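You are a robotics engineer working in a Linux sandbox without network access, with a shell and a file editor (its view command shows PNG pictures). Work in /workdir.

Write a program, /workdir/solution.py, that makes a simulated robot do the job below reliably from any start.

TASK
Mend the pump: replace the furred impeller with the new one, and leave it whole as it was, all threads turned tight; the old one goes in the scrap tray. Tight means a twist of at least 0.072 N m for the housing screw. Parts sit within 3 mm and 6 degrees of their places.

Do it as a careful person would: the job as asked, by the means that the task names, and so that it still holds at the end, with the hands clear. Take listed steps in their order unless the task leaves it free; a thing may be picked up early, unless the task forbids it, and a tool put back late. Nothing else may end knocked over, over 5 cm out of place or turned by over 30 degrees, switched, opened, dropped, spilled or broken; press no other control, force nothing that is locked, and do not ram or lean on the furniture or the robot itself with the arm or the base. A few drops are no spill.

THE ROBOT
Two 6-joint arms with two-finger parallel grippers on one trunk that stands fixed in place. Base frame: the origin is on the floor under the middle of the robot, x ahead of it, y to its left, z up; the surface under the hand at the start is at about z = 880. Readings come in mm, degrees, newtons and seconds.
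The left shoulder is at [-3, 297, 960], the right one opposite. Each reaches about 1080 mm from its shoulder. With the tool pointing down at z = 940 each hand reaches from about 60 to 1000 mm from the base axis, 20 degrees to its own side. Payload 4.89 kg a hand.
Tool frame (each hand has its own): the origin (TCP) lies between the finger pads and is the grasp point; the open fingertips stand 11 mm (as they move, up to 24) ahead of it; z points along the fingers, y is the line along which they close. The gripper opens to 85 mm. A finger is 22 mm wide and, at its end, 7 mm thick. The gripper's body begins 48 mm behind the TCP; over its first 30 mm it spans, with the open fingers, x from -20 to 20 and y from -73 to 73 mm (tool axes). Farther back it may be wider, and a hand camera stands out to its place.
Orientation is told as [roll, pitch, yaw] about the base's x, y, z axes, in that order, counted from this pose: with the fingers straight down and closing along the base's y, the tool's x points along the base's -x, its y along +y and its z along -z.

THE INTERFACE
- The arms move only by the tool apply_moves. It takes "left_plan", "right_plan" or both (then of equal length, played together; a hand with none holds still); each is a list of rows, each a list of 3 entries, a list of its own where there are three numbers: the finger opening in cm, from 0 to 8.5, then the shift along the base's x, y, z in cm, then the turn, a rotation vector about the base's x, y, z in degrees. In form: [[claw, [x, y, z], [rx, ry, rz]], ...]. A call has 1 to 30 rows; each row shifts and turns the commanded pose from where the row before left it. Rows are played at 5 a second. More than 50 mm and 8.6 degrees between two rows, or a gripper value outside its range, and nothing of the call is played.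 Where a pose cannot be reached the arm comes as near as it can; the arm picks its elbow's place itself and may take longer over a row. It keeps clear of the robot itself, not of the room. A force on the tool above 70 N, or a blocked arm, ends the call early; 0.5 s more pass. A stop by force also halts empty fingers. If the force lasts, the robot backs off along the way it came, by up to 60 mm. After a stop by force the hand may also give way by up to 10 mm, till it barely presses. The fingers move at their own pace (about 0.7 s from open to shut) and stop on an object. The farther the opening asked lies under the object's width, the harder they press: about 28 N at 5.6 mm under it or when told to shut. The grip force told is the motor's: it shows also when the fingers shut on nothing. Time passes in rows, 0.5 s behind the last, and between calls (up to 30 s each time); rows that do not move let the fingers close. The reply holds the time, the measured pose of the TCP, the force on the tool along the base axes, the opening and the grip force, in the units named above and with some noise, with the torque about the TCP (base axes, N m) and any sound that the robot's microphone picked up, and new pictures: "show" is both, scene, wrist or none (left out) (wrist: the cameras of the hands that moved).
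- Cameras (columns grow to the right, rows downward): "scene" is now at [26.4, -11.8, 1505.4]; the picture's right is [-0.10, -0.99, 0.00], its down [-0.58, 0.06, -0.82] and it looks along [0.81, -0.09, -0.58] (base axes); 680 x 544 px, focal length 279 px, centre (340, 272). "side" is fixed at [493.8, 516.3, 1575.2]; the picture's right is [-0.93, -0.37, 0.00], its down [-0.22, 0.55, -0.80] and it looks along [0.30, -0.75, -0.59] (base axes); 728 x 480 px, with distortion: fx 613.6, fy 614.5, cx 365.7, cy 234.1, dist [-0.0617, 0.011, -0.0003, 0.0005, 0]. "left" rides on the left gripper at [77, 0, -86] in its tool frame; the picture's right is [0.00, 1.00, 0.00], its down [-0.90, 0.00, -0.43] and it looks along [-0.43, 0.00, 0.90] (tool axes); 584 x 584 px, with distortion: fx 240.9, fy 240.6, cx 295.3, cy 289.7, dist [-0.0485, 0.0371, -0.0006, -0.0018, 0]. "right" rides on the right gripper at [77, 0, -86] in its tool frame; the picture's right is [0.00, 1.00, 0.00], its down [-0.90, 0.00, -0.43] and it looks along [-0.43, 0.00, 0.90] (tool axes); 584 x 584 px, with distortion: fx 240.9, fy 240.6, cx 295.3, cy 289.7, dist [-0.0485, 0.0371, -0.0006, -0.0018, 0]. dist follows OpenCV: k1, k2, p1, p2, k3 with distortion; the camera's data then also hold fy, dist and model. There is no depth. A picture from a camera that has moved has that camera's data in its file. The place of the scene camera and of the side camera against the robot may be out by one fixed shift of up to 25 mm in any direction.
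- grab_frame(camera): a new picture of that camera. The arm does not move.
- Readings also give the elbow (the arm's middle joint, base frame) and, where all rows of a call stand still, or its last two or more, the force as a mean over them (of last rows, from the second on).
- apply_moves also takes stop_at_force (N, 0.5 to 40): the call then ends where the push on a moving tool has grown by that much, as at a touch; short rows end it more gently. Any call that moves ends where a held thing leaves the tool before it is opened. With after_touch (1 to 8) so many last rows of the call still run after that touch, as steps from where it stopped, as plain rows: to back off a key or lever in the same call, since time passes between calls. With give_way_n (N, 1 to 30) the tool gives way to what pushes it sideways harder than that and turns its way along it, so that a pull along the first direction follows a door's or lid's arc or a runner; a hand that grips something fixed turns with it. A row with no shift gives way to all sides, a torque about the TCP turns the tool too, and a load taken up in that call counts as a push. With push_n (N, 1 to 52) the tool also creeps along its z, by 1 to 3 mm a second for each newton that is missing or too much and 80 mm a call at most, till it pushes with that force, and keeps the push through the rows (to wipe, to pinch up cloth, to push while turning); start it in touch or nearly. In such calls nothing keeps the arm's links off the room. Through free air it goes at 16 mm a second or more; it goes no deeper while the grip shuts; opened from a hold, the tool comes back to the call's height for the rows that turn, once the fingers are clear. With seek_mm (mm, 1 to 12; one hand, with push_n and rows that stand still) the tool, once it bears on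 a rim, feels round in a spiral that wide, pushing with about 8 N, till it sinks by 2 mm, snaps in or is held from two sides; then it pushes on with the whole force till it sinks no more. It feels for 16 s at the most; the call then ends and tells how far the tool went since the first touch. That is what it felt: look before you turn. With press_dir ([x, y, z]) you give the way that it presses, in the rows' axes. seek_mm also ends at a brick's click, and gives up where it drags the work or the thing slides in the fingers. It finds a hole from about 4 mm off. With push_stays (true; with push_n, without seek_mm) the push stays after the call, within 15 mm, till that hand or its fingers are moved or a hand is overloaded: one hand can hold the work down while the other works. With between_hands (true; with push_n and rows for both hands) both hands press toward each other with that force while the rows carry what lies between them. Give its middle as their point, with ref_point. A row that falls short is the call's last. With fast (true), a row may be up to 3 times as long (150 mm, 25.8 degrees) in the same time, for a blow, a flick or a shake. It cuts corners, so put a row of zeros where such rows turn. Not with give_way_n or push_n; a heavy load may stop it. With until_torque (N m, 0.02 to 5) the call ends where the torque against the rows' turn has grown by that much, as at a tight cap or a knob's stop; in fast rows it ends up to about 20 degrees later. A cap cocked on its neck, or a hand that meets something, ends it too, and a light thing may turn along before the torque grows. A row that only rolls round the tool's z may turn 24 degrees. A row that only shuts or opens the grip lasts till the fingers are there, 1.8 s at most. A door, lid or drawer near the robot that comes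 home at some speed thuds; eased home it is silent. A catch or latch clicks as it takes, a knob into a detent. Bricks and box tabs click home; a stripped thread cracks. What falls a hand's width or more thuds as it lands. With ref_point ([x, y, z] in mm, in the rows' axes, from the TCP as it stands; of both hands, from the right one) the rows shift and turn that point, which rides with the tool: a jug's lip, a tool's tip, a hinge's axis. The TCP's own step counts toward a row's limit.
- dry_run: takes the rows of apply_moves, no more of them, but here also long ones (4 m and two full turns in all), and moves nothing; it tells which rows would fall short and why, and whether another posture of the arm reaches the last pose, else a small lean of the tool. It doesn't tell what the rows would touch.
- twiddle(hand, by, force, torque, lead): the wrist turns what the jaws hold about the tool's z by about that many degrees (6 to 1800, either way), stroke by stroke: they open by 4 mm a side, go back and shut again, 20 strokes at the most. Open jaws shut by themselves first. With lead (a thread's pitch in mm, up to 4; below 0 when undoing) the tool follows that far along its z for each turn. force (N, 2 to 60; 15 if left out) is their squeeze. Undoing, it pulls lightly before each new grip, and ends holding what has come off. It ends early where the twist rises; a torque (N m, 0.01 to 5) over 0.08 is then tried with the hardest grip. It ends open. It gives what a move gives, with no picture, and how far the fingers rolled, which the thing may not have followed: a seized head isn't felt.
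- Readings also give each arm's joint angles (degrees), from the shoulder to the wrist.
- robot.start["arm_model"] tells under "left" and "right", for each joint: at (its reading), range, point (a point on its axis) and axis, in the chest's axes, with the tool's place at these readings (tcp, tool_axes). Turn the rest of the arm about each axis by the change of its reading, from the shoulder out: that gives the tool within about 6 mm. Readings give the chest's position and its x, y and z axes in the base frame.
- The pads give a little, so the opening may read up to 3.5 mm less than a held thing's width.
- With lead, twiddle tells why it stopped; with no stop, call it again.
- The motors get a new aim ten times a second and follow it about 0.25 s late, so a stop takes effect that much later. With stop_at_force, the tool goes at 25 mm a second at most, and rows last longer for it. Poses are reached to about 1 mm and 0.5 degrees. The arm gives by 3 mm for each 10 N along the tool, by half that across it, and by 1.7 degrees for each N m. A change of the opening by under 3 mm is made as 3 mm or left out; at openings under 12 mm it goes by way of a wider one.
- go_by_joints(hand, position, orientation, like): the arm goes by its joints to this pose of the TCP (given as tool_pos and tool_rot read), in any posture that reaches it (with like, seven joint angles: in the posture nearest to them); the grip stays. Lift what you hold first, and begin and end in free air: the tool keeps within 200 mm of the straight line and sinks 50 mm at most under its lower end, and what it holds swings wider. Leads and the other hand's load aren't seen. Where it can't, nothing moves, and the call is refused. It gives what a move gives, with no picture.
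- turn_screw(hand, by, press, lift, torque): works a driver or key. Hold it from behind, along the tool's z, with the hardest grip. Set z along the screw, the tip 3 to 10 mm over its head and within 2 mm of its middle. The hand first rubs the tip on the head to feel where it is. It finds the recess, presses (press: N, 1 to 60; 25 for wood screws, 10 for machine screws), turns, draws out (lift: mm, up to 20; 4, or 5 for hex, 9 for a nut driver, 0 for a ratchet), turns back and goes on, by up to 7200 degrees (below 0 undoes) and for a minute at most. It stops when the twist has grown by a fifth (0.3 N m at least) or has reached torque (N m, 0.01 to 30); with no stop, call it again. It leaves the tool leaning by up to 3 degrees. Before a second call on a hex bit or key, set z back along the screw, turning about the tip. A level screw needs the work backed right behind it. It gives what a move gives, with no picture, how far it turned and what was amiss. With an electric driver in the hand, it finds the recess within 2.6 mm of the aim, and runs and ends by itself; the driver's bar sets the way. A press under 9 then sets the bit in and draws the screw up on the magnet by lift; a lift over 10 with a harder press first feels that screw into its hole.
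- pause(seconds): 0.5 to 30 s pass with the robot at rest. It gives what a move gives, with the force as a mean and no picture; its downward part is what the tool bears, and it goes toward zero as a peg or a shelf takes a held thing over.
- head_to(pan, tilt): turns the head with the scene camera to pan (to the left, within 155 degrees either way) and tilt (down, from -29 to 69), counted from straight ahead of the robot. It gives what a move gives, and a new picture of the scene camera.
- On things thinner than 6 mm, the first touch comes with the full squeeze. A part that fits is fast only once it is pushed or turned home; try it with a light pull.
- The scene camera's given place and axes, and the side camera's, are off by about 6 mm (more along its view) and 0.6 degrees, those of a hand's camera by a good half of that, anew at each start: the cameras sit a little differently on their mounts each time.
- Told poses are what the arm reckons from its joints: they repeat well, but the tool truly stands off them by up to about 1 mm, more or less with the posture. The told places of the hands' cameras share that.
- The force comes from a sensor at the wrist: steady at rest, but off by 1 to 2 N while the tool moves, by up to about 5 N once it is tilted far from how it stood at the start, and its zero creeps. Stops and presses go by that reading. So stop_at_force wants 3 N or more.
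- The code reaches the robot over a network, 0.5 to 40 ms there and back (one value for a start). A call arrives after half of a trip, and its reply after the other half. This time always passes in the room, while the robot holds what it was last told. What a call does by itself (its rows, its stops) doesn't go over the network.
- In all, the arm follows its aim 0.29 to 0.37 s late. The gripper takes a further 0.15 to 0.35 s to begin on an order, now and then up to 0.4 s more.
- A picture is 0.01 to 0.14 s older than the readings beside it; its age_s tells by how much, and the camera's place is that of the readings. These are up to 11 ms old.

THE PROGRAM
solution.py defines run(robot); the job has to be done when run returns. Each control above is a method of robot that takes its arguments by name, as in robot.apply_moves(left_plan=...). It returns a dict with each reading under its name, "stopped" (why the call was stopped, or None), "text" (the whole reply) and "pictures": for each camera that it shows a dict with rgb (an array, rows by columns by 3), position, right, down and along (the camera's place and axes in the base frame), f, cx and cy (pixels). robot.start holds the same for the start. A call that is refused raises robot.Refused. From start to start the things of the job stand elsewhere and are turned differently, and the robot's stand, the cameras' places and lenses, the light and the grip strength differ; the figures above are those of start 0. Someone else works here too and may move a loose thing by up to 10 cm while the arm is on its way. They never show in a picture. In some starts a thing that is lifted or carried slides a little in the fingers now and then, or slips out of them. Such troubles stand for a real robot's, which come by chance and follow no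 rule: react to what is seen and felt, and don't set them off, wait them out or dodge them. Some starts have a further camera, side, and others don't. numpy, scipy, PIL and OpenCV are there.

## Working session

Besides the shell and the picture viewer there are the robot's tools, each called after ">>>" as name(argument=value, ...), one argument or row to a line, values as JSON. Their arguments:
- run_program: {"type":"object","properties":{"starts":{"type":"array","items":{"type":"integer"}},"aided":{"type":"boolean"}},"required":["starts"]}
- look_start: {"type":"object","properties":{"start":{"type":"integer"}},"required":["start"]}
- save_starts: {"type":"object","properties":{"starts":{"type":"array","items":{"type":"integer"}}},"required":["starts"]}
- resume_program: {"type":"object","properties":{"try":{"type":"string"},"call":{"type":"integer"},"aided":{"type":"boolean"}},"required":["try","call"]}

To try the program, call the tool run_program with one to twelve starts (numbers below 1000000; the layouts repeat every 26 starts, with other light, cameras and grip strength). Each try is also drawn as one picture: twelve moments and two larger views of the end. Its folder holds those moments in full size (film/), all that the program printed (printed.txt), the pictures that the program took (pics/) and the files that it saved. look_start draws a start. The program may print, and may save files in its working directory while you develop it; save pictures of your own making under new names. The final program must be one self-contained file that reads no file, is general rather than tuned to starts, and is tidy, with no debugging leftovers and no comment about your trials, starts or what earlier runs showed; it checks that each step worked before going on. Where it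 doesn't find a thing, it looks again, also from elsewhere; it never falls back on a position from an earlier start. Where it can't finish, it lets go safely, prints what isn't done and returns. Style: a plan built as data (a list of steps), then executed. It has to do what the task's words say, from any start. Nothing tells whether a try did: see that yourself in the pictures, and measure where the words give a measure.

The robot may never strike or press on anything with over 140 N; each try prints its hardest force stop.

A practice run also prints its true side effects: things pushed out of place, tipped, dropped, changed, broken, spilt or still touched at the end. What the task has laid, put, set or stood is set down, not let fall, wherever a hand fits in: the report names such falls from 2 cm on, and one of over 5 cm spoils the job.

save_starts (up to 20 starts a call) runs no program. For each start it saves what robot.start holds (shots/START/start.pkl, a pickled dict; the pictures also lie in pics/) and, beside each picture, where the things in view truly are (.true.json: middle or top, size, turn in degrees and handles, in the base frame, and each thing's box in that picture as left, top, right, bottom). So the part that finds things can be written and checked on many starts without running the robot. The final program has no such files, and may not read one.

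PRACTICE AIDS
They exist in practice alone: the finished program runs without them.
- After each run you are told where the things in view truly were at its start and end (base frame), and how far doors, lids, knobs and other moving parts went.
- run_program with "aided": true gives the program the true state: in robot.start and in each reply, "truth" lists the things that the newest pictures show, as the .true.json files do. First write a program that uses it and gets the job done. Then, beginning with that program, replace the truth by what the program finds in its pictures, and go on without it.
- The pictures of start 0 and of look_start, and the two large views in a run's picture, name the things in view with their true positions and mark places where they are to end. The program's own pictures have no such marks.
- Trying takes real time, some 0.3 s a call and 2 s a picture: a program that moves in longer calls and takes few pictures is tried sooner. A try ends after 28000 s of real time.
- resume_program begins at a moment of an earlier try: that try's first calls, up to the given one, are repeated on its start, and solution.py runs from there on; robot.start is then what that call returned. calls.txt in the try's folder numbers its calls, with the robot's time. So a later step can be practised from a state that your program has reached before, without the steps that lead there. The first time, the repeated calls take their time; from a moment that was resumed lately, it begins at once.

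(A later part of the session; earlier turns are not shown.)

```bash
cd /workdir && wc -l src/*.py && cat src/10_geom.py src/40_motion.py
```

```text
   99 src/10_geom.py
  263 src/20_vision.py
  223 src/30_shapes.py
  277 src/40_motion.py
  190 src/50_bench.py
  368 src/60_screws.py
  211 src/70_job.py
   39 src/80_run.py
 1670 total
import math
from contextlib import contextmanager
from itertools import product

import cv2
import numpy as np
from scipy.spatial.transform import Rotation

# ---------------------------------------------------------------------------
# Geometry (mm and degrees throughout)
# ---------------------------------------------------------------------------

X, Y, Z = np.eye(3)
DOWN = np.diag([-1.0, 1.0, -1.0])  # the tool's axes at orientation [0, 0, 0]


class Trouble(Exception):
    """A step did not work out."""


def vec(*values):
    return np.array(values, float)


def unit(v):
    return v / np.linalg.norm(v, axis=-1, keepdims=True)


def norm(v):
    return float(np.linalg.norm(v))


def turn(rotvec):
    return cv2.Rodrigues(np.radians(np.asarray(rotvec, float)))[0]


def rotvec(matrix):
    return Rotation.from_matrix(matrix).as_rotvec(degrees=True)


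def swing(a, b):
    """The shortest turn that takes direction a to direction b."""
    axis = np.cross(unit(a), unit(b))
    if norm(axis) < 1e-9:
        return np.eye(3)
    return turn(unit(axis) * angle_between(a, b))


def angle_between(a, b):
    return math.degrees(math.atan2(norm(np.cross(a, b)), a @ b))


def heading(v):
    return math.degrees(math.atan2(v[1], v[0]))


def wrap(angle, period=360.0):
    return (angle + period / 2) % period - period / 2


class Pose:
    """A rigid transform: pose @ pose composes, pose(points) maps points."""

    def __init__(self, p=(0, 0, 0), R=None):
        self.p = np.array(p, float)
        self.R = np.eye(3) if R is None else R

    def __matmul__(self, other):
        return Pose(self(other.p), self.R @ other.R)

    def __call__(self, points):
        return np.asarray(points, float) @ self.R.T + self.p

    def inverse(self):
        return Pose(-self.R.T @ self.p, self.R.T)

    def shifted(self, by):
        return Pose(self.p + by, self.R)

    def turned(self, matrix, about):
        return Pose(about + matrix @ (self.p - about), matrix @ self.R)

    def nudged(self, six):
        """Shifted and turned in its own axes."""
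        return self @ Pose(six[:3], turn(six[3:]))

    @property
    def yaw(self):
        return heading(self.R[:, 0])

    @property
    def tilt(self):
        return angle_between(self.R[:, 2], Z)


def upright(p, yaw=0.0):
    return Pose(p, turn(Z * yaw))


# ---------------------------------------------------------------------------
# The arms
# ---------------------------------------------------------------------------

OPEN, SHUT = 85.0, 0.0
SWIFT, CARRY, SLOW = 45.0, 30.0, 8.0  # mm a row
STILL = (np.zeros(3), np.zeros(3))
LEAST_ELBOW = 13.0
LEAST_WIDTH = 11.0  # of anything that is held
PADS, FINGERTIPS = 12.0, 23.0  # ahead of the TCP, when nearly shut


def pointing(direction, yaw):
    """Tool axes: turned by yaw while pointing down, then swung to the direction."""
    return swing(-Z, direction) @ turn(Z * yaw) @ DOWN


def leaning(yaw, lean):
    """Tool axes that point down and, by lean, toward yaw; the fingers close level."""
    return turn(Z * yaw) @ turn(-Y * lean) @ DOWN


def between_pads(held):
    """A held thing's pose in the tool's frame, with its axis brought midway between the pads."""
    axis, flat = held.R[:, 2], vec(1, 0, 1)
    return Pose(held.p * flat, swing(axis, axis * flat) @ held.R)


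class Bumped(Trouble):
    """A hand has met something in what was taken for free air."""


class Arm:
    """The arm's joints, to tell beforehand what it reaches."""

    def __init__(self, model, chest):
        self.at = np.array(model["at"], float)
        self.limits = np.array(model["range"], float).T
        self.points = chest(model["point"])
        self.axes = np.array(model["axis"], float) @ chest.R.T
        self.tool = chest @ Pose(model["tcp"], np.array(model["tool_axes"], float).T)

    def solve(self, goal):
        """Joint angles for a pose of the tool, or None."""
        angles = self.at.copy()
        for _ in range(50):
            link, points, axes = Pose(), [], []
            for point, axis, change in zip(self.points, self.axes, angles - self.at):
                points.append(link(point))
                axes.append(link.R @ axis)
                link = link @ Pose().turned(turn(axis * change), point)
            tool = link @ self.tool
            miss = np.r_[goal.p - tool.p, 300 * np.radians(rotvec(goal.R @ tool.R.T))]
            if norm(miss) < 0.3:
                return angles
            slopes = np.vstack([np.cross(axes, tool.p - points).T, 300 * np.array(axes).T])
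            step = np.degrees(slopes.T @ np.linalg.solve(slopes @ slopes.T + 100 * np.eye(6), miss))
            angles += step * min(1.0, 20 / np.abs(step).max())
            angles[6] = wrap(angles[6])
            angles[:6] = np.clip(angles, *self.limits)[:6]
        return None

    def reaches(self, *goals):
        solutions = map(self.solve, goals)
        return all(angles is not None and angles[3] > LEAST_ELBOW for angles in solutions)

    def bearing(self, point):
        """The direction in which the arm reaches out to a point."""
        return heading(point - self.points[0])

    def drawn_in(self, pose):
        """The pose, shifted toward the shoulder as far as it takes to reach it."""
        inward = -turn(Z * self.bearing(pose.p)) @ X
        for distance in range(0, 400, 5):
            if self.reaches(pose.shifted(distance * inward)):
                return pose.shifted(distance * inward)
        raise Trouble("a place is out of the arm's reach")


def gripper(readings, name):
    """The pose and the opening of a gripper."""
    axes = Rotation.from_euler("xyz", readings[f"{name}_tool_rot"], degrees=True).as_matrix() @ DOWN
    return Pose(readings[f"{name}_tool_pos"], axes), float(readings[f"{name}_opening"])


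class Hand:
    """One gripper: what it is told, what it reads and what its camera sees."""

    def __init__(self, robot, name, readings):
        self.robot, self.name, self.readings = robot, name, readings
        chest = Pose(readings["chest position"], np.array(readings["chest axes"], float).T)
        self.arm = Arm(readings["arm_model"][name], chest)
        self.side = 1 if name == "left" else -1
        self.aim = self.pose
        self.claw = min(OPEN, self.opening)
        self.mount = np.zeros(6)  # how its camera sits off the told place
        self.load = self.held = None  # the thing that it holds, and that thing's pose in the tool's frame
        self.seen = None  # that pose as its own camera sees it

    def read(self, what):
        return np.array(self.readings[f"{self.name}_{what}"], float)

    @property
    def pose(self):
        return gripper(self.readings, self.name)[0]

    @property
    def opening(self):
        return gripper(self.readings, self.name)[1]

    @property
    def force(self):
        return self.read("wrist_force")

    @property
    def twist(self):
        """The torque against a roll about the tool's z axis."""
        return float(-self.read("wrist_torque") @ self.pose.R[:, 2])

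    @property
    def wrist(self):
        return float(self.read("joint angles")[6])

    def yaw_of(self, pose):
        """The pose's yaw, counted so that the wrist gets there without passing its end."""
        bearing = self.arm.bearing(pose.p)
        return bearing + wrap(heading(-(swing(pose.R[:, 2], -Z) @ pose.R)[:, 0]) - bearing)

    def steps_to(self, start, goal, pace):
        """Rows (shift, turn) of a straight way."""
        yaws = self.yaw_of(start), self.yaw_of(goal)
        angle = math.hypot(angle_between(start.R[:, 2], goal.R[:, 2]), yaws[1] - yaws[0])
        count = max(1, math.ceil(norm(goal.p - start.p) / pace), math.ceil(angle / min(8.0, pace / 3)))
        while True:
            axes = [pointing(start.R[:, 2] * (1 - t) + goal.R[:, 2] * t, yaws[0] * (1 - t) + yaws[1] * t)
                    for t in np.linspace(0, 1, count + 1)]
            turns = [rotvec(b @ a.T) for a, b in zip(axes, axes[1:])]
            if max(map(norm, turns)) < 8.5:
                return [((goal.p - start.p) / count, by) for by in turns]
            count += 1

    def plan(self, steps):
        """Rows in tenths of a millimetre and of a degree, rounded so that no error adds up."""
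        rows = np.diff(np.round(np.cumsum(steps, axis=0), 1), axis=0, prepend=0)
        return [[self.claw / 10, (shift / 10).tolist(), by.tolist()] for shift, by in rows]

    def follow(self, steps):
        for shift, by in steps:
            self.aim = Pose(self.aim.p + shift, turn(by) @ self.aim.R)

    def check_load(self, gone=False):
        if self.load and (gone or self.opening < LEAST_WIDTH):
            lost, self.load = self.load, None
            lost.fall(self.pose @ self.held)
            raise Trouble(f"the {lost.name} has slipped out of the {self.name} hand")

    def play(self, steps, **options):
        """Play rows; gives why they were stopped, or None."""
        self.check_load()
        for first in range(0, len(steps), 30):
            part = steps[first:first + 30]
            last = first + 30 >= len(steps)
            extra = {key: value for key, value in options.items() if last or key != "show"}
            self.readings.update(self.robot.apply_moves(**{f"{self.name}_plan": self.plan(part)}, **extra))
            self.follow(part)
            if self.readings["stopped"]:
                self.aim = self.pose
                log('   STOP', self.name, self.readings['t'], self.readings['stopped'][:150])  #D
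            self.check_load("left the tool" in str(self.readings["stopped"]))
            if self.readings["stopped"]:
                return self.readings["stopped"]
        return None

    def way(self, goals, pace):
        starts = (self.aim,) + tuple(goals)
        return [step for start, goal in zip(starts, goals) for step in self.steps_to(start, goal, pace)]

    def move(self, *goals, pace=SWIFT, claw=None, rest=0, **options):
        """Go through the poses in free air."""
        self.claw = self.claw if claw is None else claw
        stopped = self.play(self.way(goals, pace) + [STILL] * rest, **options)
        if stopped:
            raise Bumped(f"the {self.name} hand was stopped on its way: {stopped}")
        if norm(self.pose.p - self.aim.p) > 6:
            self.aim = self.pose
            raise Trouble(f"the {self.name} hand fell short of its goal")

    def settle(self, goal, pace=CARRY):
        """Go to a pose and take out what the arm is left off it."""
        self.move(goal, pace=pace, rest=2)
        for _ in range(2):
            if norm(self.pose.p - goal.p) < 0.4 and norm(rotvec(self.pose.R @ goal.R.T)) < 0.15:
                break
            self.aim = self.pose
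            self.move(goal, rest=2)
        self.aim = self.pose

    def feel(self, shift, force=5.0, pace=4.0):
        """Move till the tool meets something; tells whether it did."""
        start = self.aim
        if not self.play(self.way([start.shifted(shift)], pace), stop_at_force=force):
            return False
        self.aim = start.shifted(unit(shift) * ((self.pose.p - start.p) @ unit(shift)))
        return True

    def about(self, point, steps, **options):
        """Play rows that shift and turn a point that is fixed in the tool's frame."""
        goal = self.aim(point) + sum(shift for shift, _ in steps)
        stopped = self.play(steps, ref_point=[float(v) for v in self.aim.R @ point], **options)
        if not stopped:
            self.aim = self.aim.shifted(goal - self.aim(point))
        return stopped

    def take_up(self, thing, pose):
        self.load = thing
        self.held = self.seen = between_pads(self.pose.inverse() @ pose)

    def grip(self, width):
        """Shut the fingers on something about that wide."""
        self.claw = SHUT
        self.play([STILL])
        self.play([STILL])
        st(self, 'grip')  #D
        if abs(self.opening - width) > 4.0:
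            raise Trouble(f"the {self.name} hand has not got hold")

    def release(self, claw):
        self.load, self.claw = None, claw
        self.play([STILL])
        if self.opening < claw - 6:
            self.play([STILL] * 3)

    def look(self, *goals, pace=SWIFT, claw=None):
        """Go through the poses, come to rest and take a picture."""
        self.move(*goals, pace=pace, claw=claw, rest=2 if goals else 1, show="wrist")
        return self.view()

    def view(self):
        save(self)  #D
        return View(self.readings["pictures"][self.name], self.pose.p, self.mount,
                    [gripper(self.readings, name) for name in ("left", "right")])

    def sight_load(self, view, outward=0.0):
        """The load's pose in the tool's frame as the hand's own camera shows it, and how well that fits.
        The search begins that far outward of where it was last seen."""
        pads, guess = Pose(Z * PADS), self.seen.shifted(Z * outward)
        start = view.pose.inverse() @ self.pose

        def held(x):
            return pads.nudged(x) @ pads.inverse() @ guess

        shape = self.load.shape_in_hand(view, self.pose @ guess)
        x, (share,) = fit([(view, shape, lambda x: start @ held(x))], self.load.slide, self.load.reaches)
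        return held(x), share - 0.01 * outward

    def follow_load(self, view):
        """Take note if a picture shows that the load has slid in the fingers."""
        seen, share = max((self.sight_load(view, outward) for outward in self.load.outward), key=lambda found: found[1])
        ends = np.array([(0, 0, 0), (0, 0, self.load.height)])
        jump = max(map(norm, seen(ends) - self.seen(ends)))
        log('      in hand', self.load.name, 'jump', jump, seen(ends)[1] - self.seen(ends)[1], 'pad', seen(Z * 61)[0], share)  #D
        if share < 0.4 * SEEN:
            raise Trouble(f"the {self.load.name} has moved in the fingers")
        if jump > self.load.least_slide:
            self.held, self.seen = between_pads(seen @ self.seen.inverse() @ self.held), seen


def backed(pose, distance):
    return pose.shifted(-distance * pose.R[:, 2])


def sighting(target, distance, axes, pixel_down=-0.15):
    """The tool's pose from which its camera sees the target a little over the picture's middle."""
    way = axes @ CAMERA.R @ unit(vec(0, pixel_down, 1))
    return Pose(target - distance * way - axes @ CAMERA.p, axes)
```

```bash
cd /workdir && cat src/70_job.py src/80_run.py
```

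```text
# ---------------------------------------------------------------------------
# The parts, and the job as a whole
# ---------------------------------------------------------------------------

ATTEMPTS = 5


class StillScrewed(Trouble):
    """The housing does not come off."""


class Job(Screwing):
    def can_work(self, tool, part, obstacles, margin):
        """Whether the hand fits in at that pose, and the arm reaches it and can lift the part free."""
        return fits_in(tool, part.width, part.claw, obstacles, margin) \
            and self.main.arm.reaches(tool, tool.shifted(Z * (part.depth + 8)))

    def setting(self, part, held, goal, margins=MARGINS):
        """The goal, turned by the part's fold so that the hand can set it there as it holds it; or None."""
        obstacles, bearing = self.obstacles(part), self.main.arm.bearing(goal.p)
        goals = [goal.nudged(vec(0, 0, 0, 0, 0, angle)) for angle in np.arange(0, 360, part.fold)]
        offsets = [abs(self.main.yaw_of(each @ held.inverse()) - bearing) for each in goals]
        for margin, (offset, each) in product(margins, sorted(zip(offsets, goals), key=lambda pair: pair[0])):
            if offset < 130 and self.can_work(each @ held.inverse(), part, obstacles, margin):
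                return each
        return None

    def choose_grip(self, part, goal):
        """The part's pose in the tool's frame for a grip that works both where it stands and at the goal."""
        obstacles, bearing = self.obstacles(part), self.main.arm.bearing(part.pose.p)
        options = sorted(product(range(0, 31, 5), range(-120, 121, 20)), key=lambda both: both[0] + abs(both[1]) / 8)
        for margin, (lean, yaw) in product(MARGINS, options):
            axes = swing(Z, part.pose.R[:, 2]) @ leaning(bearing + yaw, lean)
            tool = backed(Pose(part.pose(Z * (part.tips + 11 * math.sin(math.radians(lean)))), axes), FINGERTIPS)
            held = tool.inverse() @ part.pose
            if self.can_work(tool, part, obstacles, margin) and self.setting(part, held, goal, [margin]):
                log('grip for', part.name, lean, yaw, margin)  #D
                return held
        raise Trouble(f"the hand cannot get at the {part.name}")

    def take(self, part, goal):
        """Grip a part and lift it free."""
        hand = self.main
        if hand.load is part:
            return
        far = self.locate(part, hand)
        held = self.choose_grip(part, goal)
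        over = hand.arm.drawn_in((part.pose @ held.inverse()).shifted(part.pose.R[:, 2] * 40))
        self.confirm(part, [far, hand.look(*self.way_over(hand, over), claw=part.claw)])
        tr(self.readings, part.name)  #D
        down = -part.pose.R[:, 2] * (part.height - part.tips + 6)
        hand.settle((part.pose @ held.inverse()).shifted(-down), pace=15)
        goal_height = hand.aim.p[2] + down[2]
        if hand.feel(down, 6) and hand.pose.p[2] > goal_height + 4:
            raise Trouble(f"the fingers met something on their way to the {part.name}")
        hand.grip(part.width)
        hand.take_up(part, part.pose)
        hand.seen, _ = hand.sight_load(hand.look())
        start = hand.aim
        for force in (4.5, 6.0):
            if not hand.feel(start.p + Z * (part.depth + 8) - hand.aim.p, force, 3.0):
                return
        hand.move(start, pace=SLOW)
        hand.release(part.claw)
        raise (StillScrewed if part is self.housing else Trouble)(f"the {part.name} does not come free")

    def hover(self, goal):
        """Carry the held part over its goal, and see how it now sits in the fingers; gives the picture."""
        hand, part = self.main, self.main.load
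        goal = self.setting(part, hand.held, goal)
        if not goal:
            raise Trouble(f"the {part.name} cannot be set down as it is held")
        view = hand.look(*self.way_over(hand, (goal @ hand.held.inverse()).shifted(Z * (part.depth + 8))), pace=20)
        hand.follow_load(view)
        tr(self.readings, part.name); log('      reckoned', (hand.pose @ hand.held).p)  #D
        return view

    def put(self, goal, seat=False):
        """Lower the hovering part till it stands, and let go. On a seat it is felt in if need be."""
        hand, part = self.main, self.main.load
        goal = goal.nudged(vec(0, 0, 0, 0, 0, part.fold * round(((hand.pose @ hand.held).yaw - goal.yaw) / part.fold)))

        def left_to_go():
            return (hand.pose @ hand.held).p[2] - goal.p[2]

        hand.settle((goal @ hand.held.inverse()).shifted(Z * (part.depth + 5)), pace=SLOW)
        met = hand.feel(-Z * (part.depth + 12), 4, 2.5)
        st(hand, 'put'); log('      left', (hand.pose @ hand.held).p - goal.p)  #D
        for _ in range(2):
            if seat and left_to_go() > 2:
                hand.play([STILL] * 2, push_n=9, seek_mm=4, press_dir=[0, 0, -1])
                hand.aim = hand.pose
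                if part is not self.housing:
                    hand.move(Pose((hand.pose @ hand.held).p, goal.R) @ hand.held.inverse(), pace=SLOW)
                st(hand, 'seek'); extra(self.readings); log('      left', (hand.pose @ hand.held).p - goal.p)  #D
        if not met or left_to_go() > (3 if seat else 8):
            raise Trouble(f"the {part.name} does not go down to its place")
        part.pose = hand.pose @ hand.held
        hand.release(part.claw)
        hand.move(hand.aim.shifted(Z * (part.height - part.tips + 10)), pace=SLOW)

    def set_aside(self, part):
        self.stow_driver()
        place = self.free_place(part)
        self.take(part, place)
        self.hover(place)
        self.put(place)
        self.locate(part, self.main)
        if part.pose.p[2] > self.board.p[2] + 10:
            raise Trouble(f"the {part.name} does not stand on the table")

    def tray_floor(self):
        return self.tray.pose.shifted(Z * TRAY_FLOOR)

    def scrap_old(self):
        self.stow_driver()
        self.locate(self.tray, self.main)
        self.take(self.old, self.tray_floor())
        pose, share = self.tray.fit([self.hover(self.tray_floor())], self.tray.pose, LEVEL)
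        if share < 0.7 * SEEN or norm(pose.p - self.tray.pose.p) > 8:
            raise Trouble("the scrap tray is no longer where it was seen")
        self.put(self.tray_floor())
        self.check_scrap()

    def check_scrap(self):
        view = self.locate(self.old, self.main)
        self.tray.pose, share = self.tray.fit([view], self.tray.pose, LEVEL)
        if share < 0.7 * SEEN:
            self.locate(self.tray, self.main)
        x, y, z = np.abs(self.tray.pose.inverse()(self.old.pose.p))
        if x > TRAY_HALF[0] - 20 or y > TRAY_HALF[1] - 20 or z > 12:
            raise Trouble("the furred impeller does not lie in the scrap tray")

    def inspect(self, plate):
        """Two pictures of the pump. Where the motor's face shows, its pose is taken from them."""
        hand = self.main
        views = [self.look_at(hand, self.pump(Z * 20), 160, yaw) for yaw in (-55, 55)]
        if plate:
            pump, share = fit_pose(views, plate, self.pump, vec(3, 3, 0, 0, 0, 2))
            log('plate', pump.p, pump.yaw, share); tr(self.readings, 'motor')  #D
            if share < 0.7 * SEEN:
                raise Trouble("the motor's face is not to be made out")
            self.pump = pump
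        return views

    def mount(self, part):
        """Set a part on the motor and check that it sits."""
        self.stow_driver()
        if part is self.new and self.main.load is not part and norm(part.pose.p - self.pump.p) > 40:
            self.inspect(bare_plate_shape)
        self.take(part, self.pump)
        self.hover(self.pump)
        self.put(self.pump, seat=True)
        views = self.inspect(None if part is self.housing else plate_shape)
        pose, share = part.fit(views, part.pose, vec(3, 3, 3, 3, 3, 3))
        off = self.pump.inverse() @ pose
        log('SEAT', part.name, off.p, off.yaw, off.tilt, share); tr(self.readings, part.name)  #D
        if share < 0.8 * SEEN or norm(off.p[:2]) > 2.5 or off.p[2] > 1.8 or off.tilt > 3 or abs(wrap(off.yaw, part.fold)) > 5:
            raise Trouble(f"the {part.name} does not sit right")
        part.pose = pose
        if part is self.housing:
            self.pump = upright((*pose.p[:2], self.pump.p[2]), pose.yaw)

    def clear_hands(self):
        self.park(self.left)
        self.park(self.right)

    def recover(self):
        """Bring both hands into free air, with what they safely hold."""
        self.grip_in_doubt = True
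        for hand in (self.left, self.right):
            hand.aim = hand.pose
            if isinstance(hand.load, Part):
                rise = min(hand.load.depth + 8, self.clear_height(hand) - hand.aim.p[2])
                hand.move(hand.arm.drawn_in(hand.aim.shifted(Z * max(rise, 0))), pace=5)
            elif not hand.load and hand.claw < OPEN:
                if hand.opening > 3:
                    hand.release(min(OPEN, max(hand.claw, hand.opening + 20)))
                hand.move(hand.arm.drawn_in(backed(hand.aim, 75)), pace=SLOW)
                hand.release(OPEN)

    def set_down(self):
        """Stand the held part on the table, to be gripped anew or to be left there."""
        if isinstance(self.main.load, Part):
            hand, part = self.main, self.main.load
            place = self.free_place(part)
            place = self.setting(part, hand.held, place) or place
            hand.move(*self.way_over(hand, (place @ hand.held.inverse()).shifted(Z * (part.depth + 8))), pace=20)
            self.put(place)

    def plan(self):
        return [
            ("find the pump", self.find_board),
            ("calibrate the helper's camera", lambda: self.calibrate(self.helper)),
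            ("calibrate the main hand's camera", lambda: self.calibrate(self.main)),
            ("note the places", self.note_places),
            ("undo the first screw", lambda: self.undo(self.helper.side)),
            ("undo the second screw", lambda: self.undo(self.main.side)),
            ("take off the housing", lambda: self.set_aside(self.housing)),
            ("take off the strainer", lambda: self.set_aside(self.strainer)),
            ("put the furred impeller in the scrap tray", self.scrap_old),
            ("fit the new impeller", lambda: self.mount(self.new)),
            ("fit the strainer", lambda: self.mount(self.strainer)),
            ("fit the housing", lambda: self.mount(self.housing)),
            ("tighten the first screw", lambda: self.tighten(self.helper.side)),
            ("tighten the second screw", lambda: self.tighten(self.main.side)),
            ("put the screwdriver back", self.return_driver),
            ("clear the hands", self.clear_hands),
        ]


def attempt(robot, action):
    """Run an action; gives what went wrong, or None."""
    try:
        action()
    except (Trouble, robot.Refused) as trouble:
        return trouble
    return None


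def execute(robot, job, index=0):
    plan = job.plan()
    names = [name for name, _ in plan]
    failures = dict.fromkeys(names, 0)
    while index < len(plan):
        name, action = plan[index]
        log('STEP', name, 't', job.readings['t']); dump(job, f'step{index}')  #D
        trouble = attempt(robot, action)
        if not trouble:
            index, job.headroom = index + 1, HEADROOM
            continue
        print(f"Trying to {name}: {trouble}.")
        log('TROUBLE', trouble, 't', job.readings['t']); tr(robot.grab_frame(camera='scene'), '')  #D
        failures[name] += 1
        job.headroom += 60 * isinstance(trouble, Bumped)
        attempt(robot, job.recover)
        if failures[name] >= ATTEMPTS:
            for step in [job.set_down] + [job.return_driver] * bool(job.holder) + [job.clear_hands]:
                attempt(robot, step)
            print("Not done: " + "; ".join(names[index:]) + ".")
            return
        if failures[name] >= 2:
            attempt(robot, job.set_down)
        if isinstance(trouble, StillScrewed):
            index = names.index("undo the first screw")
    print("Done: the pump has its new impeller and both screws are tight.")


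def run(robot):
    execute(robot, Job(robot))
```

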